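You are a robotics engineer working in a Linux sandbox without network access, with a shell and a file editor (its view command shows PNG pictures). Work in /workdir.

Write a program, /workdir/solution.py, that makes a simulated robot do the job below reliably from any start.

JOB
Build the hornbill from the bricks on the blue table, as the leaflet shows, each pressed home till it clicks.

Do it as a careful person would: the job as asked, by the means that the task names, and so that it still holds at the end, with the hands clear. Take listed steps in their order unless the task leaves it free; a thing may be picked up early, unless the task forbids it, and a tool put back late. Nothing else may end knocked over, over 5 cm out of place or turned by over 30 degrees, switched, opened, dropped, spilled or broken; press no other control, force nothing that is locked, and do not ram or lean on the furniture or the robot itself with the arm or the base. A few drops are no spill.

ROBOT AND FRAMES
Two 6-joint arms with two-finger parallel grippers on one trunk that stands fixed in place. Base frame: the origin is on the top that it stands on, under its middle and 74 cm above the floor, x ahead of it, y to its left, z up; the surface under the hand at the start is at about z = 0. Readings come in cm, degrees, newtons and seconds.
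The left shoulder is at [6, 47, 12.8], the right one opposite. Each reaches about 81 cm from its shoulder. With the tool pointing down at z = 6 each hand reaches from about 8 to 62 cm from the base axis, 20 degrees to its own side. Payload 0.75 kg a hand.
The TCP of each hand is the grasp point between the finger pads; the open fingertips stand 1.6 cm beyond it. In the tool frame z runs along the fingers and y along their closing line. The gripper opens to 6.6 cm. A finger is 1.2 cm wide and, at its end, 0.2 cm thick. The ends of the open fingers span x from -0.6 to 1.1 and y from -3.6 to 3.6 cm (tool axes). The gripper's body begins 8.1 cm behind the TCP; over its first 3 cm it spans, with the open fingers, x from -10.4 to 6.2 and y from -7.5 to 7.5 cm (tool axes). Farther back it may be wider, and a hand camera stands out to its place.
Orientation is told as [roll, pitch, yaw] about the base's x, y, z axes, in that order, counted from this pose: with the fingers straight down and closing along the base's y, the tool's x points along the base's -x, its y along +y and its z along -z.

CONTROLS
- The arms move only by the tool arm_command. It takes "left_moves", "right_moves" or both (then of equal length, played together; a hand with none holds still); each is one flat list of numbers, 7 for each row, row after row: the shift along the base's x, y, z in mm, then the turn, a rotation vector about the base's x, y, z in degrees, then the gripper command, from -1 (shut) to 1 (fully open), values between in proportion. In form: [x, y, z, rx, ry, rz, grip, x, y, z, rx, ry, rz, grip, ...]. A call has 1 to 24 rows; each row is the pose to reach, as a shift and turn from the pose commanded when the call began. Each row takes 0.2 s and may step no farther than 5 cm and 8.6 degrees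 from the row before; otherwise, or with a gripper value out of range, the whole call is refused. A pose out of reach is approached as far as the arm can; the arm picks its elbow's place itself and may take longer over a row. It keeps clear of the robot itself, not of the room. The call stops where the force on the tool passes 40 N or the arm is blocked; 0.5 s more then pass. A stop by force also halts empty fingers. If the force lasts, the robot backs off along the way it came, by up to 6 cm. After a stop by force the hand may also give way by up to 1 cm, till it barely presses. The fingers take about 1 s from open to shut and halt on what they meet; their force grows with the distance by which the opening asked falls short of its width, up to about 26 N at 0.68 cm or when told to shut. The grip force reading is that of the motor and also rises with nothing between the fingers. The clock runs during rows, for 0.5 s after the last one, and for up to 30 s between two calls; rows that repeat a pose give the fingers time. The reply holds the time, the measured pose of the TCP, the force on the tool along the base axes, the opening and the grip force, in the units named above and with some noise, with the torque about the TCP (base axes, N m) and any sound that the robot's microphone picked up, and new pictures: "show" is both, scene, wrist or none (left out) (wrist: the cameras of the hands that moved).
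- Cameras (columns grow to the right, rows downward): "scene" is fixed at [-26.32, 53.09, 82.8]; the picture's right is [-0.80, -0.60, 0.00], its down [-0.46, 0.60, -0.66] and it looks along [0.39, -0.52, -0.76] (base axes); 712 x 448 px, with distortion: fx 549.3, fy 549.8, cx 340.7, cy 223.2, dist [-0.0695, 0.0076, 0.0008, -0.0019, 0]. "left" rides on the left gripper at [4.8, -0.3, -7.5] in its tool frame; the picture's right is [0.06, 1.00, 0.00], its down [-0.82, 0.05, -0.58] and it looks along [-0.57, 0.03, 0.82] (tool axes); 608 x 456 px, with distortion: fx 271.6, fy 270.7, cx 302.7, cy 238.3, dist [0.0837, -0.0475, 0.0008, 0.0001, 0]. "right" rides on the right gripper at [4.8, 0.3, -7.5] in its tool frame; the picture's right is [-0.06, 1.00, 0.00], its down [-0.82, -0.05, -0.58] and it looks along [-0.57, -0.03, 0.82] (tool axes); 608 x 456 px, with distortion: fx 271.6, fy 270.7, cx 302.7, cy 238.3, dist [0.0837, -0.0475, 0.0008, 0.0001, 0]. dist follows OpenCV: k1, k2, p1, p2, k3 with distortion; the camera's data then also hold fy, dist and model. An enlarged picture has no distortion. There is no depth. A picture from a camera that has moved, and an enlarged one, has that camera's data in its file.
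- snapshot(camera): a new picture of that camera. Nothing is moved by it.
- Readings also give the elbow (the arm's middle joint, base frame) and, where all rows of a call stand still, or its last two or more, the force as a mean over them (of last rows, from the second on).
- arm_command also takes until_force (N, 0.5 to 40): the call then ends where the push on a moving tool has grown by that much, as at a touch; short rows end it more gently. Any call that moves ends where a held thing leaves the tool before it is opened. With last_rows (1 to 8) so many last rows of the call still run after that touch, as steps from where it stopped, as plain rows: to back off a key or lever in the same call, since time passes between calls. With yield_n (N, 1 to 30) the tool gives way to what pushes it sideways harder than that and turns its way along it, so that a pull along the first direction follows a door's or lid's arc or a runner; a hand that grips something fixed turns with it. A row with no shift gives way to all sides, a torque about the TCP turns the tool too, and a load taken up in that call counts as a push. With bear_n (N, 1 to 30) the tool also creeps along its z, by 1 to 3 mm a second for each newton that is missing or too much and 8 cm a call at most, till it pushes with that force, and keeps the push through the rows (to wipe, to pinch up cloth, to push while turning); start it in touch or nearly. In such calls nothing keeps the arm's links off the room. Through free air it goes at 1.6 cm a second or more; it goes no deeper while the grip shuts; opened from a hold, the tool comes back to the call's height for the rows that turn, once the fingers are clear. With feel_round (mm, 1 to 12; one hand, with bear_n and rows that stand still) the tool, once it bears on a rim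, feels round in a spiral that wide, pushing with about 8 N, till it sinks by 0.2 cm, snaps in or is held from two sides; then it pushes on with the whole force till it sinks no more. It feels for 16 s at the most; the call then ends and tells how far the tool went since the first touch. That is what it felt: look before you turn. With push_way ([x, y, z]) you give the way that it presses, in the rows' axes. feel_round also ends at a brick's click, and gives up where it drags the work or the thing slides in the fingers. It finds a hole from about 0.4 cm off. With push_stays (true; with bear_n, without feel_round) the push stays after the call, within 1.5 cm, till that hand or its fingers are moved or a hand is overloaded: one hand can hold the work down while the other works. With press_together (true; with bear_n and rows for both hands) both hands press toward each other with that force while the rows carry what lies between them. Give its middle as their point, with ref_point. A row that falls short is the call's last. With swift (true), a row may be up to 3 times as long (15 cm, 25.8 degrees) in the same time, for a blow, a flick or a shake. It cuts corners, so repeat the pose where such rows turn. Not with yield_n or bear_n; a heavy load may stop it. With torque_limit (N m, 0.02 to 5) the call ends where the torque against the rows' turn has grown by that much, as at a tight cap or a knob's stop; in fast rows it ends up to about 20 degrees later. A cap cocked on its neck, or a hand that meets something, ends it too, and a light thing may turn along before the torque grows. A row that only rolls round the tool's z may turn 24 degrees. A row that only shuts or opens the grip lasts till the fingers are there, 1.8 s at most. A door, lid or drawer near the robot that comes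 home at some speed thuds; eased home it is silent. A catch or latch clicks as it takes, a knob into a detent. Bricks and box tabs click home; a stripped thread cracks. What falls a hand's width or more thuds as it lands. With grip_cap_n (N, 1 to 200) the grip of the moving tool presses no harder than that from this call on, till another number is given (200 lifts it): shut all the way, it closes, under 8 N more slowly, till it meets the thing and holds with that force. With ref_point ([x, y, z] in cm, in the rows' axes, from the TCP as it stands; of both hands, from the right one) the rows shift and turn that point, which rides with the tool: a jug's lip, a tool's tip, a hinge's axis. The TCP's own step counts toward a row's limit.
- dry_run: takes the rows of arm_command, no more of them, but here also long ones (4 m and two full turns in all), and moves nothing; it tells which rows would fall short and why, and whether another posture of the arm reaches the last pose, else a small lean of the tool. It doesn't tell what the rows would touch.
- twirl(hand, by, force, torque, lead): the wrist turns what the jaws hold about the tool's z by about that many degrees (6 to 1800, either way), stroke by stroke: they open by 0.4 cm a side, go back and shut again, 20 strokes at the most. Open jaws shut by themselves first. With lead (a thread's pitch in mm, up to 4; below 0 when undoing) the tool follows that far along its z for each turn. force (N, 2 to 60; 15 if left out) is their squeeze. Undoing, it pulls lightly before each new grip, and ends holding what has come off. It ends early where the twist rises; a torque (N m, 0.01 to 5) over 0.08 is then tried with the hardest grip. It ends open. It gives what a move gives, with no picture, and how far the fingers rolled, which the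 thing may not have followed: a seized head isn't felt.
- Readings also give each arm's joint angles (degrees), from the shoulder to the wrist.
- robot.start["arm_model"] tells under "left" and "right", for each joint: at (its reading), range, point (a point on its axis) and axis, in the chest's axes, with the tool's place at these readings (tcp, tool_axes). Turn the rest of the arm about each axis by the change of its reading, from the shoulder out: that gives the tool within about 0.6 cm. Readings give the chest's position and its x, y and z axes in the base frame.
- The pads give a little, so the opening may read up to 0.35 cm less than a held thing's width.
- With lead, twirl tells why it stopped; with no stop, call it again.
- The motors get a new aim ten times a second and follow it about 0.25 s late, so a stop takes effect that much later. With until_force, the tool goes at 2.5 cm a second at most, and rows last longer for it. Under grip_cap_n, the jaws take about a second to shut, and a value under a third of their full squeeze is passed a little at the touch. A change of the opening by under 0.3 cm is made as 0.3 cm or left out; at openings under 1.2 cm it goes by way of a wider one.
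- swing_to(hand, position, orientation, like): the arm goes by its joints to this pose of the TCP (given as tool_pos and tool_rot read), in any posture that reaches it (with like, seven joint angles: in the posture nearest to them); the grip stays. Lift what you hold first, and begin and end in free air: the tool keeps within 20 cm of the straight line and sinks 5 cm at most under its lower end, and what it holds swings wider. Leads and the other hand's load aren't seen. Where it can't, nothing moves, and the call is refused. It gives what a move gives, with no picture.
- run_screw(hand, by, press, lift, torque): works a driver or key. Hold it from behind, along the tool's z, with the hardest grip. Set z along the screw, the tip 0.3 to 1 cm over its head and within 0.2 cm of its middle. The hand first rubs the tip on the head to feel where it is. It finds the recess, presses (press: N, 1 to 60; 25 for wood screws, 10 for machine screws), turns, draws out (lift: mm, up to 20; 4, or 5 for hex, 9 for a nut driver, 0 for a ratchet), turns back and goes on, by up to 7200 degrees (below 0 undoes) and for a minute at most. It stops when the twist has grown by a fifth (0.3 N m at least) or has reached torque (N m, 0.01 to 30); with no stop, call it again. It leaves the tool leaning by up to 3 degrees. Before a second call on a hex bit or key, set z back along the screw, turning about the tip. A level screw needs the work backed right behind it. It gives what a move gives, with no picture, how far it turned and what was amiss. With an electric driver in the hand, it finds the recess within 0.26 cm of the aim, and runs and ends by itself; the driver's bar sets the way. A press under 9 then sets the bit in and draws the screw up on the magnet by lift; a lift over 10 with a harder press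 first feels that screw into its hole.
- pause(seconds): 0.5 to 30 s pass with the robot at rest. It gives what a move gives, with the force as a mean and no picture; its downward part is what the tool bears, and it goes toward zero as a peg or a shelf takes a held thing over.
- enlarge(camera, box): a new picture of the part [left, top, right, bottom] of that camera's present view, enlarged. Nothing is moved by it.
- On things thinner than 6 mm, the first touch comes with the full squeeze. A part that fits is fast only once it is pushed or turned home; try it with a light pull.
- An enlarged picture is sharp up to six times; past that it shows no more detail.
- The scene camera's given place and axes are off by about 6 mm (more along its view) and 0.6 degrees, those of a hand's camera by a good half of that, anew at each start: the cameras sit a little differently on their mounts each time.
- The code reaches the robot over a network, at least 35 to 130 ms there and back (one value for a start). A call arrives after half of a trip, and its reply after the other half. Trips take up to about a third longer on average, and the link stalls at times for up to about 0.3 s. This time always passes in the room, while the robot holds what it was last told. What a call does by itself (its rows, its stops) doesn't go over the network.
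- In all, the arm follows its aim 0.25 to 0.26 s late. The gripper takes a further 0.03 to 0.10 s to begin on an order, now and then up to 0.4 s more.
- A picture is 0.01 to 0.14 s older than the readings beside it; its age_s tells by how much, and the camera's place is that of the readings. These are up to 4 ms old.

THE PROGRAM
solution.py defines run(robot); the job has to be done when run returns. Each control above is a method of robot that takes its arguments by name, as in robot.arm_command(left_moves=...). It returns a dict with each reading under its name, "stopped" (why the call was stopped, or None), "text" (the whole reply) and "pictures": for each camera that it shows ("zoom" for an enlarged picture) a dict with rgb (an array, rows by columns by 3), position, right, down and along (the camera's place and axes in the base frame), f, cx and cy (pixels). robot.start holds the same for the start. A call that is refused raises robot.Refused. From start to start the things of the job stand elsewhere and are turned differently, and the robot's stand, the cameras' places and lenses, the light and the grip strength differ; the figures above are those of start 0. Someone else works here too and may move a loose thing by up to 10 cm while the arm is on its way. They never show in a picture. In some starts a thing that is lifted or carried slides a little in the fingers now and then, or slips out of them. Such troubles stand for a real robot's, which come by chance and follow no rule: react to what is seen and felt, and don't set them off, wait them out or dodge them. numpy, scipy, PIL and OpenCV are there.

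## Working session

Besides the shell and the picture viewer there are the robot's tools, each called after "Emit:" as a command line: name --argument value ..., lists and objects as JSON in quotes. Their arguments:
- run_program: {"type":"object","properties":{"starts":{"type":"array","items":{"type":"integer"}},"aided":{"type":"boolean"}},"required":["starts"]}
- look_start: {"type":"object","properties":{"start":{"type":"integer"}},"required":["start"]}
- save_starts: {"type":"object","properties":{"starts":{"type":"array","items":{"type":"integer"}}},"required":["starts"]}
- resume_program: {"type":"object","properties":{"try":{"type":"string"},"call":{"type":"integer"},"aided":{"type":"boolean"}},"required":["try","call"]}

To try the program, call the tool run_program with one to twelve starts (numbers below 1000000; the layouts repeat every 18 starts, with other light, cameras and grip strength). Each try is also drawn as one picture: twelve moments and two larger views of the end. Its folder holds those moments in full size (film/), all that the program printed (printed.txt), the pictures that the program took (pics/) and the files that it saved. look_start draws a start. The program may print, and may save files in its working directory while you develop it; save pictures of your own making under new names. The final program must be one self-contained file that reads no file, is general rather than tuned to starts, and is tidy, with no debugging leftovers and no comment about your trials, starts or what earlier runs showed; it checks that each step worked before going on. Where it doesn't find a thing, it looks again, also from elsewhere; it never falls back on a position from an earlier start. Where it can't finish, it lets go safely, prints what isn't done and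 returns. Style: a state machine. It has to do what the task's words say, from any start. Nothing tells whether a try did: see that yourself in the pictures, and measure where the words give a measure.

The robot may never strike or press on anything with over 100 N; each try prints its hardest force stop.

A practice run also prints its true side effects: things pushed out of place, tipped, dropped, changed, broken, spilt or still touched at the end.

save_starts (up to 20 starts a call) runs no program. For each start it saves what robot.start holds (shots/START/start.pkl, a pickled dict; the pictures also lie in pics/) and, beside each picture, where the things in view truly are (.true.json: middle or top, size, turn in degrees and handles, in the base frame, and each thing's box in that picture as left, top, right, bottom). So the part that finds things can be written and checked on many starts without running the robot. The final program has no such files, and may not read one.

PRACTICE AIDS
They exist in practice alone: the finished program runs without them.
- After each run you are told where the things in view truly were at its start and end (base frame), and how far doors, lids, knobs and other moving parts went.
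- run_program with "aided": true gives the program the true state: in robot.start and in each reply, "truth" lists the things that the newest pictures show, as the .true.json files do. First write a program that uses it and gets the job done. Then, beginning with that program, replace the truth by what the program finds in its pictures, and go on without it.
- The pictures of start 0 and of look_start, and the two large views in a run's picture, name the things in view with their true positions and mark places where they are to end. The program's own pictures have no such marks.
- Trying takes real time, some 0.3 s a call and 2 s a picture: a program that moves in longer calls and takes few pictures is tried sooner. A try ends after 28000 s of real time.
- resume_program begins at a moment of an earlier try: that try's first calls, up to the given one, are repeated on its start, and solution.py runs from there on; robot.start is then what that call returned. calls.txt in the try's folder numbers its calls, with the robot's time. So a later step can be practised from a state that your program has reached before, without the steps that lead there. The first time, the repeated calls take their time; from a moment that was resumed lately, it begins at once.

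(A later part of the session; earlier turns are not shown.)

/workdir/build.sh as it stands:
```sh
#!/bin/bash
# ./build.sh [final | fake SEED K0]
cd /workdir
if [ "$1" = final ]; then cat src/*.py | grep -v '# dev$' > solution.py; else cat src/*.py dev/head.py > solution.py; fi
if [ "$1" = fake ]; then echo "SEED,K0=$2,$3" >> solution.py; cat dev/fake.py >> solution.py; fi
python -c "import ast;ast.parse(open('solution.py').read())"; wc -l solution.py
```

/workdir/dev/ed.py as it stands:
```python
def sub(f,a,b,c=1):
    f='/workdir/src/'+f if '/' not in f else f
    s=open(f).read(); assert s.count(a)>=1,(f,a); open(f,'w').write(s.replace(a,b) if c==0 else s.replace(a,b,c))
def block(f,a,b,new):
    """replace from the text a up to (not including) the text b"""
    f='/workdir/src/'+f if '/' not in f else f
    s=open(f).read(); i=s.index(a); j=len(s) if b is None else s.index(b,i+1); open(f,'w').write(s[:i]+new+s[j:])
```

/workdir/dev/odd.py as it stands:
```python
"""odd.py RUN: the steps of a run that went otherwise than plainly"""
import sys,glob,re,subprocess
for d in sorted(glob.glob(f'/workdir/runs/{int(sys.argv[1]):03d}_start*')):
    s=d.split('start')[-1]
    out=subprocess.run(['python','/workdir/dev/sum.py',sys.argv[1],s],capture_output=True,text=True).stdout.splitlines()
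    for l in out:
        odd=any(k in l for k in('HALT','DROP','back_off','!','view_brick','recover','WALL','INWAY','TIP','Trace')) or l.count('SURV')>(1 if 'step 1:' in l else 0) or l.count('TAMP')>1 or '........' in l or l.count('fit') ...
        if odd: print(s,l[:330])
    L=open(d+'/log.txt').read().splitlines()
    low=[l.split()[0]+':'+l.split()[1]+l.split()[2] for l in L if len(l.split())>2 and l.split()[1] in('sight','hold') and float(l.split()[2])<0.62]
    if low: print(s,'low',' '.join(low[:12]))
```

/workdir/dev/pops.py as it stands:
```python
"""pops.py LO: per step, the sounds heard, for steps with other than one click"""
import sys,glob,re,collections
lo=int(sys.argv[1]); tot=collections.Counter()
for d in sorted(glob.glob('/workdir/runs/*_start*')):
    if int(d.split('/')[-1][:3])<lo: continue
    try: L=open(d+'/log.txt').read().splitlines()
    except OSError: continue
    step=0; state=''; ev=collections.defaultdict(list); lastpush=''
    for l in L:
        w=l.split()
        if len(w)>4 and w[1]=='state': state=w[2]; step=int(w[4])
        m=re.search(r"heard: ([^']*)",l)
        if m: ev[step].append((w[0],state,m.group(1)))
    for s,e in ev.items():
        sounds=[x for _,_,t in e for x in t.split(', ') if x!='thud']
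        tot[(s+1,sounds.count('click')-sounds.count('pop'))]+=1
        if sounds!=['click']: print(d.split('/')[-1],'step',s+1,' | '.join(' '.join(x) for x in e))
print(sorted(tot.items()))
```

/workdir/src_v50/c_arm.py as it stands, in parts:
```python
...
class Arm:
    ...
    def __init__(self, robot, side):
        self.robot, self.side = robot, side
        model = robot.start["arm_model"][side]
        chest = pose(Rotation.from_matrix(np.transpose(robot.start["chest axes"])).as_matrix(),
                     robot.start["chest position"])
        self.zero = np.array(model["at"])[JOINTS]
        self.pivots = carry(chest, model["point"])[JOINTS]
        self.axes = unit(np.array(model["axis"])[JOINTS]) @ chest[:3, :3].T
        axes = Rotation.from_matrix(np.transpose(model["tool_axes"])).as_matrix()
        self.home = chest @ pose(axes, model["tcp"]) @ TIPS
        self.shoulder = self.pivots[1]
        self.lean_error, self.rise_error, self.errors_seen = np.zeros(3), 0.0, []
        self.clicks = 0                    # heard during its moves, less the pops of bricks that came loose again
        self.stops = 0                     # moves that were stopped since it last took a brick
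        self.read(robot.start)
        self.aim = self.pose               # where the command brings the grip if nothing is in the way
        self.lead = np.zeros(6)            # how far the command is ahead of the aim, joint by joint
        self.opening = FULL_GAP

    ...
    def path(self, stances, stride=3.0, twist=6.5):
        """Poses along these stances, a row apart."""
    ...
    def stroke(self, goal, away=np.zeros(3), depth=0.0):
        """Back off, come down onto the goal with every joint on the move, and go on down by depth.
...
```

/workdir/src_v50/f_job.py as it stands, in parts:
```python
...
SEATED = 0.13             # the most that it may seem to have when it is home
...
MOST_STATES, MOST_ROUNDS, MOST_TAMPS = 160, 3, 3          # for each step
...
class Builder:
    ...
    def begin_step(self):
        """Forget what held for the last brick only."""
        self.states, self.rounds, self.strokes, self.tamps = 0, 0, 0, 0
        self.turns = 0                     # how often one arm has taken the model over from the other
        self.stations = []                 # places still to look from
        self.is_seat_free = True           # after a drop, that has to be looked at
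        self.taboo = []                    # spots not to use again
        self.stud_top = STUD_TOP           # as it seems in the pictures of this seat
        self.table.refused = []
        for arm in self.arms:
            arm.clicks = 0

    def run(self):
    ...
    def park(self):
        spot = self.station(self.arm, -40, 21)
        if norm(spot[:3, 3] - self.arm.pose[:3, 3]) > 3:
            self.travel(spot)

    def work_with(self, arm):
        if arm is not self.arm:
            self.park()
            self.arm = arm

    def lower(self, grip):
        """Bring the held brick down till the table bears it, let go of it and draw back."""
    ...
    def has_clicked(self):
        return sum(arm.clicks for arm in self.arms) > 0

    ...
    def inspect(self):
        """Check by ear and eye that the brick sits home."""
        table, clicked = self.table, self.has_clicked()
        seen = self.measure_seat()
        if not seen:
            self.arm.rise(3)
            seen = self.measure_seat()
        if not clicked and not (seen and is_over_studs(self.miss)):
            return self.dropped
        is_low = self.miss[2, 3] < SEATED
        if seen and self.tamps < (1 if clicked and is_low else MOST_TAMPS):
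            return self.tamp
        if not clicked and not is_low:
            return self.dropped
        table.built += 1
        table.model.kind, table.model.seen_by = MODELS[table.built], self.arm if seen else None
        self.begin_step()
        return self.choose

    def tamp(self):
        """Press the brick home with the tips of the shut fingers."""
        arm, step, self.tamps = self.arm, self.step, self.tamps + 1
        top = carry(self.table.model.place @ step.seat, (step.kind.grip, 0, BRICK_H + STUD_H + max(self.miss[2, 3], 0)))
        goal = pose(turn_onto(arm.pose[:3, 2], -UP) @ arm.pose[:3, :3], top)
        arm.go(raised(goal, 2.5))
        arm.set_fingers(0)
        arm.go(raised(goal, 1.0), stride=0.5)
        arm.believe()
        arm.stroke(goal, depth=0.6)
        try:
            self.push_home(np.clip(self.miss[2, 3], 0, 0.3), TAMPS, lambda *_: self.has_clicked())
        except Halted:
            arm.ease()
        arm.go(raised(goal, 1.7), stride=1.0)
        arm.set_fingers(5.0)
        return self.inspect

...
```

```bash
cd /workdir && cp -r src src_v52 && python - <<'EOF'
import sys; sys.path.insert(0,'dev')
from ed import *
sub('f_job.py','''        for arm in self.arms:
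            arm.clicks = 0
''','''        self.arm.clicks = 0
''')
sub('f_job.py','''            self.park()
            self.arm = arm

    def lower''','''            self.park()
            arm.clicks, self.arm = self.arm.clicks, arm

    def lower''')
sub('f_job.py','return sum(arm.clicks for arm in self.arms) > 0','return self.arm.clicks > 0')
block('f_job.py','        is_low = self.miss[2, 3] < SEATED\n','        table.built += 1','''        height = self.miss[2, 3]
        if seen and self.tamps < (1 if clicked and height < SEATED else MOST_TAMPS):
            return self.tamp
        if seen and height > (2 * SEATED if clicked else SEATED):
            self.arm.clicks = 0
            return self.dropped
''')
sub('f_job.py','''        arm.stroke(goal, depth=0.6)
        try:''','''        arm.clicks = max(arm.clicks, 0)    # a brick that bridges two others pops off each, but clicks only once
        arm.stroke(goal, depth=0.6)
        try:''')
sub('c_arm.py','# heard during its moves, less the pops of bricks that came loose again','# heard in this step, less the pops of bricks that came loose again')
EOF
diff src_v52/f_job.py src/f_job.py; ./build.sh final && python dev/lint.py; cat dev/fake.py
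```

```text
66,67c66
<         for arm in self.arms:
<             arm.clicks = 0
---
>         self.arm.clicks = 0
108c107
<             self.arm = arm
---
>             arm.clicks, self.arm = self.arm.clicks, arm
155c154
<         return sum(arm.clicks for arm in self.arms) > 0
---
>         return self.arm.clicks > 0
702,703c701,702
<         is_low = self.miss[2, 3] < SEATED
<         if seen and self.tamps < (1 if clicked and is_low else MOST_TAMPS):
---
>         height = self.miss[2, 3]
>         if seen and self.tamps < (1 if clicked and height < SEATED else MOST_TAMPS):
705c704,705
<         if not clicked and not is_low:
---
>         if seen and height > (2 * SEATED if clicked else SEATED):
>             self.arm.clicks = 0
720a721
>         arm.clicks = max(arm.clicks, 0)    # a brick that bridges two others pops off each, but clicks only once
2001 solution.py
long lines []
no docstring: []
[]

# fake slips
_B=[]; _init=Builder.__init__
def _i(s,r):
    _init(s,r); _B.append(s); s._rng=np.random.default_rng(int(abs(r.start['left_tool_pos'][0]*1000+r.start['right_tool_rot'][0]*100+r.start['right_wrist_force'][1]*7777))+SEED); s._done=set(); s._in=False
    s._k0=int(s._rng.integers(0,K0))
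Builder.__init__=_i
_fit=Builder.fit_on
def fit_on(s):
    s._in=True; s._mode=s._rng.random()<0.5
    try: return _fit(s)
    finally: s._in=False
Builder.fit_on=fit_on
_follow=Arm.follow
def _f(a,poses,opening=None,pushes=None):
    b=_B[0] if _B else None
    if b and b._in and b.table.built>=b._k0 and b.table.built not in b._done:
        seat=b.table.model.place@b.step.seat
        ok=[k for k,p in enumerate(poses) if b.table.model.distance_to(p[:,3])<7.5 and (inverse(seat)@p@b.hold)[2,3]>2.0]
        travel=norm(poses[0][:3,3]-poses[-1][:3,3])>5
        if ok and (b._mode or not travel):
            k=int(b._rng.choice(ok)); b._done.add(b.table.built)
            _follow(a,poses[:k+1]); rel=inverse(seat)@a.pose@b.hold
            _follow(a,[a.aim]*2,3.8); _follow(a,[a.aim]*2,0)
            note('FAKE',b.table.built,rel[:3,3],turn_vector(rel))
            _follow(a,poses[k:k+2])
            raise Halted('fake slip: the held thing left the tool')
    return _follow(a,poses,opening,pushes)
Arm.follow=_f
MOST_ROUNDS=1
MOST_STATES=75
```

```bash
cd /workdir && python - <<'EOF'
import glob,collections
H=collections.Counter(); S=collections.Counter(); tries=0
for d in sorted(glob.glob('runs/*_start*')):
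    r=int(d.split('/')[-1][:3])
    if r not in (42,44,47,48,51,52): continue
    n=collections.Counter(); st=collections.Counter(); step=0; tries+=1
    for l in open(d+'/log.txt'):
        w=l.split()
        if len(w)>4 and w[1]=='state': step=int(w[4]); st[step]+=1
        if len(w)>1 and w[1]=='MISS': n[step]+=1
    for s,v in n.items():
        H[v]+=1
        if v>13: print(d,s+1,v)
    for v in st.values(): S[v//5*5]+=1
print(tries,sorted(H.items())); print(sorted(S.items()))
EOF
./build.sh
```

```text
runs/048_start180 7 14
runs/052_start213 6 27
64 [(4, 333), (5, 97), (6, 64), (7, 23), (8, 28), (9, 11), (10, 8), (11, 7), (13, 3), (14, 1), (27, 1)]
[(0, 64), (5, 2), (10, 295), (15, 238), (20, 35), (25, 5), (30, 1)]
2050 solution.py
```

Emit:
run_program --starts '[207,216,218,224,225,226,227,228,229,230,231,232]' --aided false

```text
start 207: the program ran to its end; ended at 728 s after 531 calls; force stops 0; side effects: none; picture: runs/053_start207/film.png
truly, at the start (base frame, cm): green base plate middle [39.3, -6.1, 0.5], turned 123.0 degrees; brown two-by-four brick middle [23.3, -19.8, 1.2], turned 108.0 degrees; white two-by-two sloped brick middle [17.4, -0.4, 1.2], turned -141.0 degrees; white two-by-three brick middle [40.1, -23.0, 1.2], turned 174.0 degrees; black two-by-two sloped brick middle [19.1, 8.4, 1.2], turned -75.0 degrees; black two-by-two brick middle [26.2, 12.7, 1.2], turned 8.0 degrees; black two-by-two sloped brick middle [27.2, -3.1, 1.2], turned -95.0 degrees; black two-by-two brick middle [18.3, -29.1, 1.2], turned -126.0 degrees; yellow two-by-three sloped brick middle [28.8, 2.4, 1.2], turned 178.0 degrees; red two-by-two sloped brick middle [32.6, 25.1, 1.2], turned 73.0 degrees; leaflet middle [62.2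, 6.5, 13.3], turned -92.0 degrees
truly, at the end (base frame, cm): green base plate middle [36.0, -8.3, 0.5], turned 128.0 degrees; brown two-by-four brick middle [36.0, -8.3, 1.8], turned 128.0 degrees; white two-by-two sloped brick middle [38.9, -12.1, 1.8], turned -52.0 degrees; white two-by-three brick middle [35.5, -7.7, 3.7], turned 128.0 degrees; black two-by-two brick middle [35.9, -8.3, 7.6], turned -52.0 degrees; black two-by-two sloped brick middle [37.9, -10.8, 3.7], turned -52.0 degrees; yellow two-by-three sloped brick middle [33.5, -5.1, 7.6], turned 128.0 degrees; red two-by-two sloped brick middle [34.9, -7.0, 9.5], turned -52.0 degrees
The hornbill is built.
real 1429 cpu 80 strokes 53 halts 0

start 216: the program ran to its end; ended at 874 s after 632 calls; force stops 0; side effects: none; picture: runs/053_start216/film.png
truly, at the start (base frame, cm): green base plate middle [28.7, -2.1, 0.5], turned -145.0 degrees; brown two-by-four brick middle [38.6, -30.2, 1.2], turned -21.0 degrees; white two-by-two sloped brick middle [1.9, -10.5, 1.2], turned -38.0 degrees; white two-by-three brick middle [12.4, -9.3, 1.2], turned -148.0 degrees; black two-by-two sloped brick middle [9.3, 9.8, 1.2], turned -13.0 degrees; black two-by-two sloped brick middle [20.7, 30.6, 1.2], turned 0.0 degrees; black two-by-two brick middle [22.6, -25.5, 1.2], turned 52.0 degrees; yellow two-by-three sloped brick middle [28.3, 13.9, 1.2], turned -34.0 degrees; red two-by-two sloped brick middle [17.3, 1.5, 1.2], turned -65.0 degrees; leaflet middle [55.6, -4.7, 13.3], turned -90.0 degrees
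truly, at the end (base frame, cm): green base plate middle [27.4, 0.2, 0.5], turned -144.0 degrees; white two-by-two sloped brick middle [23.4, -2.6, 1.8], turned -144.0 degrees; white two-by-three brick middle [28.0, 0.6, 3.7], turned -144.0 degrees; black two-by-two sloped brick middle [26.0, -0.8, 5.7], turned -144.0 degrees; black two-by-two brick middle [27.3, 0.2, 7.6], turned -54.0 degrees; black two-by-two sloped brick middle [24.7, -1.7, 3.7], turned -145.0 degrees; black two-by-two brick middle [28.6, 1.1, 5.7], turned 36.0 degrees; yellow two-by-three sloped brick middle [30.6, 2.5, 7.6], turned 35.0 degrees; red two-by-two sloped brick middle [28.6, 1.1, 9.5], turned -144.0 degrees
The hornbill is built.
real 1670 cpu 139 strokes 49 halts 0

start 218: the program ran to its end; ended at 692 s after 447 calls; force stops 0; side effects: none; picture: runs/053_start218/film.png
truly, at the start (base frame, cm): green base plate middle [16.0, 3.5, 0.5], turned -17.0 degrees; brown two-by-four brick middle [36.9, -30.4, 1.2], turned 65.0 degrees; white two-by-two sloped brick middle [28.5, 4.2, 1.2], turned 105.0 degrees; white two-by-three brick middle [4.4, -11.1, 1.2], turned 144.0 degrees; black two-by-two sloped brick middle [27.3, 18.8, 1.2], turned 77.0 degrees; black two-by-two brick middle [33.1, 13.9, 1.2], turned -66.0 degrees; black two-by-two sloped brick middle [27.4, -4.6, 1.2], turned 38.0 degrees; black two-by-two brick middle [34.5, -10.5, 1.2], turned -108.0 degrees; yellow two-by-three sloped brick middle [18.7, -21.2, 1.2], turned 89.0 degrees; red two-by-two sloped brick middle [9.3, 19.7, 1.2], turned 140.0 degrees; leaflet middle [53.6, -14.6, 13.3], turned -91.0 degrees
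truly, at the end (base frame, cm): green base plate middle [15.4, 3.1, 0.5], turned -17.0 degrees; brown two-by-four brick middle [15.4, 3.1, 1.8], turned -17.0 degrees; white two-by-two sloped brick middle [20.0, 1.6, 1.8], turned -17.0 degrees; white two-by-three brick middle [14.6, 3.3, 3.7], turned -17.0 degrees; black two-by-two sloped brick middle [16.9, 2.6, 5.7], turned -17.0 degrees; black two-by-two brick middle [15.4, 3.0, 7.6], turned -107.0 degrees; black two-by-two sloped brick middle [18.4, 2.1, 3.7], turned -17.0 degrees; black two-by-two brick middle [13.9, 3.5, 5.7], turned -17.0 degrees; yellow two-by-three sloped brick middle [11.6, 4.2, 7.6], turned 163.0 degrees; red two-by-two sloped brick middle [13.9, 3.5, 9.5], turned -17.0 degrees
The hornbill is built.
real 1300 cpu 88 strokes 48 halts 0

start 224: the program ran to its end; ended at 753 s after 557 calls; force stops 0; side effects: none; picture: runs/053_start224/film.png
truly, at the start (base frame, cm): green base plate middle [26.1, 9.5, 0.5], turned -88.0 degrees; brown two-by-four brick middle [24.6, -31.7, 1.2], turned -32.0 degrees; white two-by-two sloped brick middle [21.9, 26.1, 1.2], turned -47.0 degrees; white two-by-three brick middle [12.4, -0.4, 1.2], turned -135.0 degrees; black two-by-two sloped brick middle [21.0, -9.9, 1.2], turned 126.0 degrees; black two-by-two brick middle [33.2, 19.6, 1.2], turned 144.0 degrees; black two-by-two sloped brick middle [35.2, 31.8, 1.2], turned -102.0 degrees; black two-by-two brick middle [36.7, -32.9, 1.2], turned 104.0 degrees; yellow two-by-three sloped brick middle [26.4, -23.0, 1.2], turned -98.0 degrees; red two-by-two sloped brick middle [14.2, 14.3, 1.2], turned 3.0 degrees; leaflet middle [58.9, 2.0, 13.3], turned -78.0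 degrees
truly, at the end (base frame, cm): green base plate middle [23.6, 14.0, 0.5], turned -93.0 degrees; brown two-by-four brick middle [23.6, 14.0, 1.8], turned -93.0 degrees; white two-by-two sloped brick middle [23.3, 9.2, 1.8], turned -93.0 degrees; white two-by-three brick middle [23.6, 14.8, 3.7], turned -93.0 degrees; black two-by-two sloped brick middle [23.5, 12.4, 5.7], turned -93.0 degrees; black two-by-two brick middle [23.6, 15.6, 5.7], turned 176.0 degrees; black two-by-two sloped brick middle [23.4, 10.8, 3.7], turned -93.0 degrees; black two-by-two brick middle [23.5, 14.0, 7.6], turned -3.0 degrees; yellow two-by-three sloped brick middle [23.8, 18.0, 7.6], turned 86.0 degrees; red two-by-two sloped brick middle [23.6, 15.7, 9.5], turned -93.0 degrees
The hornbill is built.
real 1425 cpu 87 strokes 46 halts 0

start 225: the program ran to its end; ended at 680 s after 488 calls; force stops 0; side effects: none; picture: runs/053_start225/film.png
truly, at the start (base frame, cm): green base plate middle [39.3, -6.1, 0.5], turned 123.0 degrees; brown two-by-four brick middle [23.3, -19.8, 1.2], turned 108.0 degrees; white two-by-two sloped brick middle [17.4, -0.4, 1.2], turned -141.0 degrees; white two-by-three brick middle [40.1, -23.0, 1.2], turned 174.0 degrees; black two-by-two sloped brick middle [19.1, 8.4, 1.2], turned -75.0 degrees; black two-by-two brick middle [26.2, 12.7, 1.2], turned 8.0 degrees; black two-by-two sloped brick middle [27.2, -3.1, 1.2], turned -95.0 degrees; black two-by-two brick middle [18.3, -29.1, 1.2], turned -126.0 degrees; yellow two-by-three sloped brick middle [28.8, 2.4, 1.2], turned 178.0 degrees; red two-by-two sloped brick middle [32.6, 25.1, 1.2], turned 73.0 degrees; leaflet middle [62.2, 6.5, 13.3],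 turned -92.0 degrees
truly, at the end (base frame, cm): green base plate middle [37.0, -9.8, 0.5], turned 126.0 degrees; brown two-by-four brick middle [37.0, -9.8, 1.8], turned 126.0 degrees; white two-by-two sloped brick middle [39.9, -13.7, 1.8], turned -53.0 degrees; white two-by-three brick middle [36.6, -9.2, 3.7], turned 127.0 degrees; black two-by-two sloped brick middle [38.0, -11.1, 5.7], turned -54.0 degrees; black two-by-two brick middle [37.0, -9.8, 7.6], turned -53.0 degrees; black two-by-two sloped brick middle [38.9, -12.4, 3.7], turned -53.0 degrees; black two-by-two brick middle [36.1, -8.5, 5.7], turned -53.0 degrees; yellow two-by-three sloped brick middle [34.6, -6.6, 7.6], turned 127.0 degrees; red two-by-two sloped brick middle [36.1, -8.5, 9.5], turned -53.0 degrees
The hornbill is built.
real 1316 cpu 68 strokes 46 halts 0

start 226: the program ran to its end; ended at 843 s after 586 calls; force stops 0; side effects: none; picture: runs/053_start226/film.png
truly, at the start (base frame, cm): green base plate middle [19.1, -8.2, 0.5], turned 20.0 degrees; brown two-by-four brick middle [19.5, -29.4, 1.2], turned 45.0 degrees; white two-by-two sloped brick middle [29.1, 2.8, 1.2], turned -97.0 degrees; white two-by-three brick middle [38.6, 0.1, 1.2], turned -76.0 degrees; black two-by-two sloped brick middle [32.3, 24.2, 1.2], turned 45.0 degrees; black two-by-two brick middle [24.4, 43.4, 1.2], turned -76.0 degrees; black two-by-two sloped brick middle [29.7, 9.1, 1.2], turned 31.0 degrees; black two-by-two brick middle [21.6, 15.0, 1.2], turned -44.0 degrees; yellow two-by-three sloped brick middle [16.6, 1.7, 1.2], turned -174.0 degrees; red two-by-two sloped brick middle [24.5, 27.6, 1.2], turned -41.0 degrees; leaflet middle [58.0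, 10.0, 13.3], turned -85.0 degrees
truly, at the end (base frame, cm): green base plate middle [18.3, -11.1, 0.5], turned 21.0 degrees; brown two-by-four brick middle [18.3, -11.1, 1.8], turned 21.0 degrees; white two-by-two sloped brick middle [13.8, -12.8, 1.8], turned -159.0 degrees; white two-by-three brick middle [19.1, -10.8, 3.7], turned -159.0 degrees; black two-by-two sloped brick middle [16.8, -11.7, 5.7], turned -159.0 degrees; black two-by-two brick middle [18.3, -11.1, 7.6], turned 20.0 degrees; black two-by-two sloped brick middle [15.3, -12.2, 3.7], turned -159.0 degrees; black two-by-two brick middle [19.8, -10.5, 5.7], turned -69.0 degrees; yellow two-by-three sloped brick middle [22.0, -9.7, 7.6], turned 21.0 degrees; red two-by-two sloped brick middle [19.8, -10.5, 9.5], turned -159.0 degrees
The hornbill is built.
real 1506 cpu 79 strokes 40 halts 0

start 227: the program ran to its end; ended at 881 s after 605 calls; force stops 0; side effects: none; picture: runs/053_start227/film.png
truly, at the start (base frame, cm): green base plate middle [27.4, 9.2, 0.5], turned 6.0 degrees; brown two-by-four brick middle [18.4, -21.5, 1.2], turned -105.0 degrees; white two-by-two sloped brick middle [30.6, 22.3, 1.2], turned 41.0 degrees; white two-by-three brick middle [45.7, -25.6, 1.2], turned -27.0 degrees; black two-by-two sloped brick middle [30.3, 45.2, 1.2], turned -80.0 degrees; black two-by-two brick middle [5.6, 12.9, 1.2], turned -15.0 degrees; black two-by-two sloped brick middle [30.4, -0.8, 1.2], turned -6.0 degrees; black two-by-two brick middle [18.5, -13.5, 1.2], turned -151.0 degrees; yellow two-by-three sloped brick middle [33.8, -19.4, 1.2], turned -56.0 degrees; red two-by-two sloped brick middle [17.2, 31.3, 1.2], turned -45.0 degrees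; leaflet middle [53.9, 0.4, 13.3], turned -86.0 degrees
truly, at the end (base frame, cm): green base plate middle [26.8, 11.5, 0.5], turned 3.0 degrees; brown two-by-four brick middle [26.8, 11.5, 1.8], turned -177.0 degrees; white two-by-two sloped brick middle [22.0, 11.3, 1.8], turned -177.0 degrees; white two-by-three brick middle [27.6, 11.5, 3.7], turned -178.0 degrees; black two-by-two sloped brick middle [23.6, 11.3, 3.7], turned -178.0 degrees; black two-by-two brick middle [28.4, 11.6, 5.7], turned -178.0 degrees; black two-by-two sloped brick middle [25.2, 11.4, 5.7], turned -178.0 degrees; black two-by-two brick middle [26.8, 11.5, 7.6], turned 2.0 degrees; yellow two-by-three sloped brick middle [30.8, 11.6, 7.6], turned 2.0 degrees; red two-by-two sloped brick middle [28.4, 11.5, 9.5], turned -178.0 degrees
The hornbill is built.
real 1618 cpu 122 strokes 41 halts 0

start 228: the program ran to its end; ended at 831 s after 573 calls; force stops 0; side effects: none; picture: runs/053_start228/film.png
truly, at the start (base frame, cm): green base plate middle [16.5, 20.6, 0.5], turned -78.0 degrees; brown two-by-four brick middle [34.1, -29.0, 1.2], turned -100.0 degrees; white two-by-two sloped brick middle [36.0, -1.6, 1.2], turned -97.0 degrees; white two-by-three brick middle [8.1, -14.1, 1.2], turned 55.0 degrees; black two-by-two sloped brick middle [32.4, 26.2, 1.2], turned -109.0 degrees; black two-by-two brick middle [14.7, 4.5, 1.2], turned 164.0 degrees; black two-by-two sloped brick middle [21.7, 1.7, 1.2], turned 17.0 degrees; black two-by-two brick middle [11.9, -34.8, 1.2], turned 7.0 degrees; yellow two-by-three sloped brick middle [23.2, -28.0, 1.2], turned 35.0 degrees; red two-by-two sloped brick middle [15.8, -11.6, 1.2], turned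 -149.0 degrees; leaflet middle [52.2, -13.0, 13.3], turned -91.0 degrees
truly, at the end (base frame, cm): green base plate middle [15.6, 24.2, 0.5], turned -85.0 degrees; brown two-by-four brick middle [15.6, 24.2, 1.8], turned -85.0 degrees; white two-by-two sloped brick middle [16.0, 19.4, 1.8], turned -85.0 degrees; white two-by-three brick middle [15.6, 25.0, 3.7], turned 95.0 degrees; black two-by-two sloped brick middle [15.9, 21.0, 3.7], turned -85.0 degrees; black two-by-two brick middle [15.5, 25.8, 5.7], turned -85.0 degrees; black two-by-two sloped brick middle [15.8, 22.6, 5.7], turned -85.0 degrees; black two-by-two brick middle [15.6, 24.2, 7.6], turned -85.0 degrees; yellow two-by-three sloped brick middle [15.3, 28.2, 7.6], turned 95.0 degrees; red two-by-two sloped brick middle [15.5, 25.8, 9.5], turned -85.0 degrees
The hornbill is built.
real 1555 cpu 71 strokes 46 halts 0

start 229: the program ran to its end; ended at 715 s after 482 calls; force stops 3, the hardest at 43 N; side effects: none; picture: runs/053_start229/film.png
truly, at the start (base frame, cm): green base plate middle [31.7, -4.4, 0.5], turned 176.0 degrees; brown two-by-four brick middle [15.1, -26.3, 1.2], turned 121.0 degrees; white two-by-two sloped brick middle [14.4, 13.9, 1.2], turned 9.0 degrees; white two-by-three brick middle [18.4, -8.8, 1.2], turned -90.0 degrees; black two-by-two sloped brick middle [19.9, 0.2, 1.2], turned 161.0 degrees; black two-by-two brick middle [24.2, 9.7, 1.2], turned -2.0 degrees; black two-by-two sloped brick middle [14.9, 22.7, 1.2], turned -6.0 degrees; black two-by-two brick middle [26.5, -21.4, 1.2], turned 174.0 degrees; yellow two-by-three sloped brick middle [9.3, -13.8, 1.2], turned -24.0 degrees; red two-by-two sloped brick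 middle [11.4, 4.3, 1.2], turned -26.0 degrees; leaflet middle [57.1, -17.4, 13.3], turned -92.0 degrees
truly, at the end (base frame, cm): green base plate middle [30.6, -6.4, 0.5], turned 176.0 degrees; brown two-by-four brick middle [30.6, -6.4, 1.8], turned -4.0 degrees; white two-by-two sloped brick middle [25.8, -6.1, 1.8], turned 176.0 degrees; white two-by-three brick middle [31.4, -6.4, 3.7], turned 176.0 degrees; black two-by-two sloped brick middle [27.4, -6.2, 3.7], turned 176.0 degrees; black two-by-two brick middle [30.6, -6.4, 7.6], turned 176.0 degrees; black two-by-two sloped brick middle [29.0, -6.3, 5.7], turned 176.0 degrees; black two-by-two brick middle [32.2, -6.5, 5.7], turned 86.0 degrees; yellow two-by-three sloped brick middle [34.6, -6.6, 7.6], turned -3.0 degrees; red two-by-two sloped brick middle [32.2, -6.5, 9.5], turned 176.0 degrees
The hornbill is built.
real 1370 cpu 81 strokes 39 halts 0

start 230: the program ran to its end; ended at 915 s after 612 calls; force stops 0; side effects: none; picture: runs/053_start230/film.png
truly, at the start (base frame, cm): green base plate middle [38.3, 12.4, 0.5], turned -166.0 degrees; brown two-by-four brick middle [10.3, -23.8, 1.2], turned 89.0 degrees; white two-by-two sloped brick middle [24.1, -7.7, 1.2], turned -70.0 degrees; white two-by-three brick middle [27.7, -28.2, 1.2], turned -25.0 degrees; black two-by-two sloped brick middle [31.7, 43.8, 1.2], turned 113.0 degrees; black two-by-two brick middle [40.3, 23.8, 1.2], turned -99.0 degrees; black two-by-two sloped brick middle [15.7, 21.0, 1.2], turned -43.0 degrees; black two-by-two brick middle [16.7, -7.7, 1.2], turned 163.0 degrees; yellow two-by-three sloped brick middle [27.7, -20.1, 1.2], turned -47.0 degrees; red two-by-two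 sloped brick middle [16.1, 14.0, 1.2], turned 112.0 degrees; leaflet middle [60.0, 6.3, 13.3], turned -95.0 degrees
truly, at the end (base frame, cm): green base plate middle [38.6, 13.6, 0.5], turned -170.0 degrees; brown two-by-four brick middle [38.6, 13.6, 1.8], turned 10.0 degrees; white two-by-two sloped brick middle [33.9, 12.8, 1.8], turned -170.0 degrees; white two-by-three brick middle [39.4, 13.7, 3.7], turned -170.0 degrees; black two-by-two sloped brick middle [37.0, 13.3, 5.7], turned -170.0 degrees; black two-by-two brick middle [40.2, 13.9, 5.7], turned -170.0 degrees; black two-by-two sloped brick middle [35.5, 13.0, 3.7], turned -170.0 degrees; black two-by-two brick middle [38.6, 13.6, 7.6], turned 100.0 degrees; yellow two-by-three sloped brick middle [42.6, 14.3, 7.6], turned 10.0 degrees; red two-by-two sloped brick middle [40.2, 13.8, 9.5], turned -170.0 degrees
The hornbill is built.
real 1748 cpu 98 strokes 82 halts 0

start 231: the program ran to its end; ended at 718 s after 510 calls; force stops 0; side effects: none; picture: runs/053_start231/film.png
truly, at the start (base frame, cm): green base plate middle [31.3, 0.2, 0.5], turned -100.0 degrees; brown two-by-four brick middle [35.6, -42.8, 1.2], turned -118.0 degrees; white two-by-two sloped brick middle [21.1, 4.2, 1.2], turned -114.0 degrees; white two-by-three brick middle [26.9, -39.9, 1.2], turned 175.0 degrees; black two-by-two sloped brick middle [23.6, 22.2, 1.2], turned -107.0 degrees; black two-by-two brick middle [14.7, 9.7, 1.2], turned -98.0 degrees; black two-by-two sloped brick middle [25.8, 13.5, 1.2], turned -167.0 degrees; black two-by-two brick middle [21.8, -16.5, 1.2], turned -32.0 degrees; yellow two-by-three sloped brick middle [16.3, -10.1, 1.2], turned 156.0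 degrees; red two-by-two sloped brick middle [41.7, 10.3, 1.2], turned -140.0 degrees; leaflet middle [53.1, -19.8, 13.3], turned -97.0 degrees
truly, at the end (base frame, cm): green base plate middle [27.8, 5.4, 0.5], turned -102.0 degrees; brown two-by-four brick middle [27.8, 5.4, 1.8], turned -102.0 degrees; white two-by-two sloped brick middle [26.8, 0.8, 1.8], turned -102.0 degrees; white two-by-three brick middle [28.0, 6.2, 3.7], turned -102.0 degrees; black two-by-two sloped brick middle [27.1, 2.3, 3.7], turned -102.0 degrees; black two-by-two sloped brick middle [27.5, 3.9, 5.7], turned -102.0 degrees; black two-by-two brick middle [27.8, 5.5, 7.6], turned 168.0 degrees; yellow two-by-three sloped brick middle [28.6, 9.4, 7.6], turned 78.0 degrees; red two-by-two sloped brick middle [28.1, 7.0, 9.5], turned -102.0 degrees
The hornbill is built.
real 1347 cpu 76 strokes 41 halts 0

start 232: the program ran to its end; ended at 912 s after 705 calls; force stops 0; side effects: none; picture: runs/053_start232/film.png
truly, at the start (base frame, cm): green base plate middle [14.6, -9.8, 0.5], turned 116.0 degrees; brown two-by-four brick middle [24.7, -29.9, 1.2], turned -22.0 degrees; white two-by-two sloped brick middle [8.5, 3.1, 1.2], turned 82.0 degrees; white two-by-three brick middle [2.3, -31.6, 1.2], turned -86.0 degrees; black two-by-two sloped brick middle [1.6, 20.2, 1.2], turned 104.0 degrees; black two-by-two brick middle [13.3, 27.3, 1.2], turned 128.0 degrees; black two-by-two sloped brick middle [27.1, 3.0, 1.2], turned -117.0 degrees; black two-by-two brick middle [27.5, -6.5, 1.2], turned 170.0 degrees; yellow two-by-three sloped brick middle [0.7, -24.6, 1.2], turned 126.0 degrees; red two-by-two sloped brick middle [5.1, 28.6, 1.2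], turned -144.0 degrees; leaflet middle [48.0, -8.9, 13.3], turned -103.0 degrees
truly, at the end (base frame, cm): green base plate middle [14.5, -13.9, 0.5], turned 119.0 degrees; brown two-by-four brick middle [14.5, -13.9, 1.8], turned -61.0 degrees; white two-by-two sloped brick middle [16.8, -18.1, 1.8], turned -61.0 degrees; white two-by-three brick middle [14.1, -13.3, 3.7], turned -61.0 degrees; black two-by-two sloped brick middle [15.2, -15.3, 5.7], turned -60.0 degrees; black two-by-two brick middle [14.4, -14.0, 7.6], turned 30.0 degrees; black two-by-two sloped brick middle [16.0, -16.7, 3.7], turned -61.0 degrees; black two-by-two brick middle [13.7, -12.6, 5.7], turned -150.0 degrees; yellow two-by-three sloped brick middle [12.5, -10.5, 7.6], turned 120.0 degrees; red two-by-two sloped brick middle [13.6, -12.6, 9.5], turned -60.0 degrees
The hornbill is built.
real 1754 cpu 147 strokes 46 halts 0
```

```bash
cd /workdir; python dev/odd.py 53; python dev/pops.py 53; grep -H -E " WAY|TIGHT|NEARER" runs/053*/log.txt; python dev/sum.py 53 230
```

```text
207 [151] step 3: <whi2x3b/R 0.50> app gr fit........ pr click20. H0.86/0.26 TAMP@190 click30 H0.86/0.36
207 [276] step 6: <bla2x2s/L 5.06> app gr PUT@293 <bla2x2s/R 0.80> app gr fit.......... pr. H0.83/-0.16 NOCLICK TAMP@348 click30 H0.85/-0.58
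216 [0] step 1: prep SURV@6 <bro2x4b/R 0.80> vm app gr fit.... back_off. PUT@227 vm app gr fit... pr click25. H0.78/-0.21 TAMP@268 click30 H0.78/-0.41
216 [507] step 7: <bla2x2b/L 1.12> app gr fit... pr click15. ! pop, click@534 H0.85/-0.66 TAMP@536 click30 H0.86/-0.90
216 low 554:sight0.04
218 [117] step 3: <whi2x3b/R 1.35> vm app gr fit......... pr. H0.81/0.51 NOCLICK TAMP@168 click30 H0.82/0.36
218 [177] step 4: <bla2x2s/R 0.53> app gr fit.... pr. ! pop@208 H0.77/-0.47 NOCLICK TAMP@210 click30 H0.86/-0.73
218 low 377:hold0.57
224 [144] step 2: <whi2x2s/L 0.50> app gr fit........ pr click15. H0.89/-0.03 TAMP@183 click30 H0.88/-0.06
224 low 61:sight0.12
226 [260] step 5: <bla2x2b/L 4.80> app gr PUT@277 <bla2x2b/R 2.05> app gr fit... pr. H0.91/0.05 TAMP@319 ! pop, click@324 click30 H0.89/-0.14
227 [0] step 1: prep SURV@6 <bla2x2s/RI 4.49> app SURV@96 <bro2x4b/R 4.50> app gr PUT@122 <bro2x4b/L 0.80> vm app gr fit.... pr click25. H0.88/-0.29 TAMP@169 click30 H0.86/-0.32
227 [369] step 6: <bla2x2s/L 0.50> app SURV@375 app gr fit... pr click20 ! pop, pop@413. H0.89/-0.25 NOCLICK TAMP@417 click30 H0.89/-0.50
227 low 96:sight0.33 375:sight0.14
228 [94] step 2: <whi2x2s/L 5.10> app gr PUT@109 app gr fit......... pr. H0.82/1.02 NOCLICK TAMP@159 click30 H0.81/0.16
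229 [413] step 9: <red2x2s/R 1.07> app gr fit... pr. H0.88/-0.06 NOCLICK TAMP@443 ! pop, click@448 H0.90/-0.46 NOCLICK TAMP@455 H0.90/-0.40 NOCLICK TAMP@467 H0.91/-0.56 NOCLICK
230 [0] step 1: prep SURV@6 <bro2x4b/R 4.50> app gr PUT@38 <bro2x4b/L 0.80> vm app gr fit........ pr click25. H0.84/-0.29 TAMP@96 click30 H0.83/-0.33
230 [328] step 6: <bla2x2s/L 0.50> app gr fit........... pr. H0.87/0.14 NOCLICK TAMP@372 click30 H0.87/-0.55
230 [490] step 9: <red2x2s/L 2.50> app gr fit................. back_off. PUT@541 vm app gr fit............. pr. H0.92/0.20 NOCLICK TAMP@600 click30 H0.88/-0.04
230 low 356:hold0.61
231 low 314:hold0.60
053_start216 step 7 531 press click | 534 release pop, click
053_start218 step 4 208 release pop | 215 tamp click
053_start226 step 5 315 press click | 324 tamp pop, click
053_start227 step 6 412 press click | 413 press pop, pop | 422 tamp click
053_start229 step 9 448 tamp pop, click
[((1, 1), 12), ((2, 1), 12), ((3, 1), 12), ((4, 0), 1), ((4, 1), 11), ((5, 1), 12), ((6, 0), 1), ((6, 1), 11), ((7, 1), 12), ((8, 1), 12), ((9, 0), 1), ((9, 1), 11)]
runs/053_start207/log.txt:  96   NEARER 1.22
runs/053_start218/log.txt: 140 WAY 31 0.12
runs/053_start218/log.txt: 368 WAY 33 0.00
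runs/053_start225/log.txt:  57   NEARER 1.03
runs/053_start231/log.txt:  75   NEARER 1.92
runs/053_start231/log.txt: 123   NEARER 0.89
runs/053_start232/log.txt: 342 TIGHT 0.40
[0] step 1: prep SURV@6 <bro2x4b/R 4.50> app gr PUT@38 <bro2x4b/L 0.80> vm app gr fit........ pr click25. H0.84/-0.29 TAMP@96 click30 H0.83/-0.33
[105] step 2: <whi2x2s/R 5.18> app gr PUT@122 <whi2x2s/L 0.80> app gr fit.... pr click15. H0.90/0.28 TAMP@165 click30 H0.90/0.21
[174] step 3: <whi2x3b/R 5.09> app gr PUT@190 <whi2x3b/L 0.80> app gr fit...... pr click20. H0.88/0.25 TAMP@242 click30 H0.88/0.21
[251] step 4: <bla2x2s/L 0.50> app gr fit... pr. H0.90/-0.31 TAMP@282 click30 H0.88/-0.42
[291] step 5: <bla2x2b/L 0.55> app gr fit... pr click15. H0.86/-0.25 TAMP@319 click30 H0.87/-0.30
[328] step 6: <bla2x2s/L 0.50> app gr fit........... pr. H0.87/0.14 NOCLICK TAMP@372 click30 H0.87/-0.55
[381] step 7: <bla2x2b/L 2.84> app gr fit.... pr. H0.87/-0.43 NOCLICK TAMP@414 click30 H0.82/-0.62
[423] step 8: <yel2x3s/R 4.80> app gr PUT@440 <yel2x3s/L 1.14> app gr fit... pr click10. H0.80/0.50 TAMP@481 click30 H0.82/-0.28
[490] step 9: <red2x2s/L 2.50> app gr fit................. back_off. PUT@541 vm app gr fit............. pr. H0.92/0.20 NOCLICK TAMP@600 click30 H0.88/-0.04
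[609] step 10:
```

```bash
cd /workdir && awk '$1>=503 && $1<=600' runs/053_start230/log.txt | grep -E "MISS|sight|state|push" | awk '{ if ($2=="sight") {s=$4" "$5" yaw"$9} else if ($2=="MISS") print $0, "| plate",s; else print }' | cut -c1-170; cat dev/strokes.py | head -30
```

```text
 504 state deliver left 8
 504 state fit_on left 8
 507   MISS [-1.02 2.90 35.43] [-1.67 0.68 0.88] F [-4.70 5.20 -2.80] lag [-0.93 -1.34 -5.42] | plate [-0.34 -0.08 yaw-0.28]
 509   MISS [0.33 4.64 9.68] [0.38 0.15 -0.54] F [1.00 0.70 2.50] lag [1.28 -4.51 0.98] | plate [0.09 0.02 yaw0.40]
 511   MISS [0.18 -0.87 4.38] [0.78 0.33 -0.53] F [2.20 -0.90 11.20] lag [0.18 -0.15 2.57] | plate [0.02 -0.03 yaw0.14]
 513   MISS [-1.13 -0.05 4.71] [-0.46 0.01 -0.16] F [2.60 -0.10 10.20] lag [0.71 0.86 2.37] | plate [-0.02 -0.02 yaw-0.15]
 515   MISS [-0.34 1.50 4.71] [0.13 -0.01 0.20] F [1.90 0.20 12.60] lag [-0.36 0.33 2.73] | plate [-0.10 0.15 yaw0.17]
 517   MISS [-1.24 -0.47 4.78] [0.31 0.15 -0.18] F [1.40 1.70 14.80] lag [1.36 0.22 3.02] | plate [0.01 -0.05 yaw-0.08]
 519   MISS [-0.52 -1.99 4.48] [0.68 0.22 0.47] F [1.10 1.00 16.50] lag [0.71 0.36 2.59] | plate [0.07 -0.11 yaw-0.21]
 521   MISS [-1.09 -0.30 4.65] [-0.22 -0.14 -0.00] F [1.50 1.40 16.00] lag [1.18 0.10 2.19] | plate [0.02 -0.07 yaw-0.06]
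 523   MISS [-1.80 -0.32 4.54] [-0.03 -1.18 -0.48] F [1.20 1.70 17.30] lag [1.21 0.57 2.27] | plate [-0.07 -0.03 yaw0.16]
 525   MISS [-0.59 1.29 4.79] [0.07 0.14 -0.20] F [-0.80 2.20 18.80] lag [-0.52 -0.63 2.40] | plate [-0.16 0.03 yaw0.10]
 527   MISS [-1.78 -2.48 4.51] [0.26 -1.17 0.04] F [1.70 2.70 18.10] lag [2.49 1.30 2.59] | plate [0.13 -0.16 yaw0.17]
 529   MISS [2.14 1.48 4.75] [-0.24 0.31 0.09] F [0.20 2.30 21.00] lag [-1.89 -3.32 2.36] | plate [-0.04 -0.15 yaw-0.10]
 531   MISS [-0.48 -1.77 4.55] [0.66 -0.18 -0.21] F [0.50 2.40 20.20] lag [1.13 -0.70 2.65] | plate [0.12 -0.26 yaw0.14]
 533   MISS [0.11 -2.58 4.48] [0.49 -0.38 -0.50] F [0.40 1.60 20.80] lag [1.36 -1.82 2.16] | plate [0.22 -0.44 yaw0.35]
 535   MISS [-0.29 -2.51 4.50] [0.57 -0.44 -0.43] F [-0.40 1.60 22.30] lag [0.87 -1.24 2.51] | plate [0.13 -0.40 yaw0.16]
 537   MISS [0.16 -2.40 4.55] [0.79 -0.39 -0.04] F [-2.00 5.10 20.90] lag [-0.37 -0.49 2.01] | plate [0.01 -0.25 yaw0.22]
 539   MISS [-0.64 -1.15 4.45] [0.56 -0.29 0.39] F [0.50 1.90 21.60] lag [1.35 -1.37 2.87] | plate [0.07 -0.16 yaw-0.19]
 539 state back_off left 8
 541   MISS [6.38 -1.39 22.87] [-2.35 -1.68 0.84] F [-1.10 1.20 -2.70] lag [-7.65 0.59 -16.86] | plate [-0.08 0.10 yaw-0.29]
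 541 state put_down left 8
 550 state choose left 8
 551 state view_model left 8
 554 state choose left 8
 555 state approach left 8
 558 state choose left 8
 559 state grasp left 8
 567 state deliver left 8
 567 state fit_on left 8
 570   MISS [-3.24 -0.91 30.72] [-0.75 -0.43 -0.39] F [-5.40 4.80 -1.80] lag [1.75 2.06 -7.47] | plate [-0.06 -0.01 yaw0.48]
 572   MISS [-1.37 4.55 10.16] [0.57 -0.17 -0.26] F [0.70 -0.40 2.40] lag [2.35 -3.87 1.35] | plate [-0.02 -0.01 yaw0.24]
 574   MISS [0.94 -0.39 4.38] [-0.14 0.16 -0.16] F [3.90 -0.70 10.80] lag [-0.45 0.16 2.06] | plate [0.04 0.01 yaw0.06]
 576   MISS [-0.46 -0.82 4.43] [0.28 0.13 0.06] F [2.80 0.10 8.20] lag [0.20 0.83 2.49] | plate [0.00 0.02 yaw-0.03]
 578   MISS [-0.32 2.96 4.54] [-0.27 -0.02 0.08] F [4.50 -2.70 9.20] lag [-0.16 -1.73 2.42] | plate [-0.11 0.09 yaw0.03]
 580   MISS [1.44 -0.36 4.41] [0.21 0.02 0.23] F [1.00 0.90 7.50] lag [-0.87 0.17 2.35] | plate [0.06 0.00 yaw0.06]
 582   MISS [-0.07 -1.18 4.45] [0.08 -0.08 -0.15] F [-0.30 2.20 6.60] lag [-1.04 2.03 2.60] | plate [-0.09 0.09 yaw0.01]
 584   MISS [1.08 0.38 4.31] [0.15 -0.10 -0.04] F [0.90 -0.70 10.00] lag [-0.83 -0.96 2.15] | plate [0.01 -0.02 yaw0.07]
 586   MISS [-0.27 1.24 4.65] [0.07 -0.03 -0.13] F [1.40 0.10 8.40] lag [-0.52 -0.20 2.61] | plate [-0.11 0.09 yaw0.12]
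 588   MISS [-1.90 -0.41 4.73] [0.01 0.11 -0.09] F [1.80 -0.30 12.50] lag [1.78 0.81 2.56] | plate [0.01 -0.01 yaw0.04]
 590   MISS [-0.53 -0.99 4.38] [0.24 -0.05 0.21] F [1.60 0.20 13.90] lag [0.87 0.53 2.62] | plate [0.07 -0.05 yaw-0.11]
 592   MISS [-0.38 -0.93 4.32] [0.64 0.17 0.30] F [-0.20 2.20 13.20] lag [0.18 0.02 2.49] | plate [-0.03 -0.01 yaw-0.14]
 594   MISS [-0.02 0.01 2.90] [-0.83 -0.30 0.10] F [0.80 -0.70 11.70] lag [0.11 -0.05 0.51] | plate [0.03 -0.10 yaw-0.17]
 594 state press left 8
 595   push 10 [4.40 -3.60 14.40] 0.02 
 597   MISS [0.27 -0.04 0.32] [-0.77 -0.59 -0.16] F [-2.10 0.90 6.20] lag [-0.41 0.52 0.09] | plate [-0.03 0.04 yaw0.05]
 597 state release left 8
 599 state inspect left 8
 600 state tamp left 8
import glob,re,sys,numpy as np
sys.path.insert(0,'/workdir/dev')
from replay import load,rundir
def rows(r):
    st,calls,pic=load(r); out=[]; step=None; d=None
    for l in open(rundir(r)+'/log.txt'):
        v=[np.array(x.split(),float) for x in re.findall(r'\[([-\d. ]+)\]',l)]
        w=l.split()
        if ' state ' in l: step=int(w[4])+1; side=w[3]; state=w[2]
        elif 'sight' in l: d=v[0]
        elif w[1:2]==['hold']: h=v[0]
        elif 'MISS' in l and state=='fit_on':
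            n=int(w[0]); rep=[c[2] for c in calls[:n] if c[0]=='arm_command'][-1]; yaw=np.radians(rep[side+'_tool_rot'][2])
            R=np.array([[np.cos(yaw),np.sin(yaw)],[-np.sin(yaw),np.cos(yaw)]])
            out.append((step,n,side,v[0],R@v[3][:2],v[3][2],10*R@d[:2],d[5],v[2][2],v[1]))
    return out
if __name__=='__main__':
    np.set_printoptions(precision=1,suppress=True,linewidth=200,floatmode='fixed')
    for s,n,side,m,lag,lz,d,dy,F,rot in rows(sys.argv[1]):
        if len(sys.argv)<3 or str(s) in sys.argv[2:]: print(s,n,side[0],'miss',m,'rot',rot,'lag',lag,lz,'plate',d,dy,'F',F)
```

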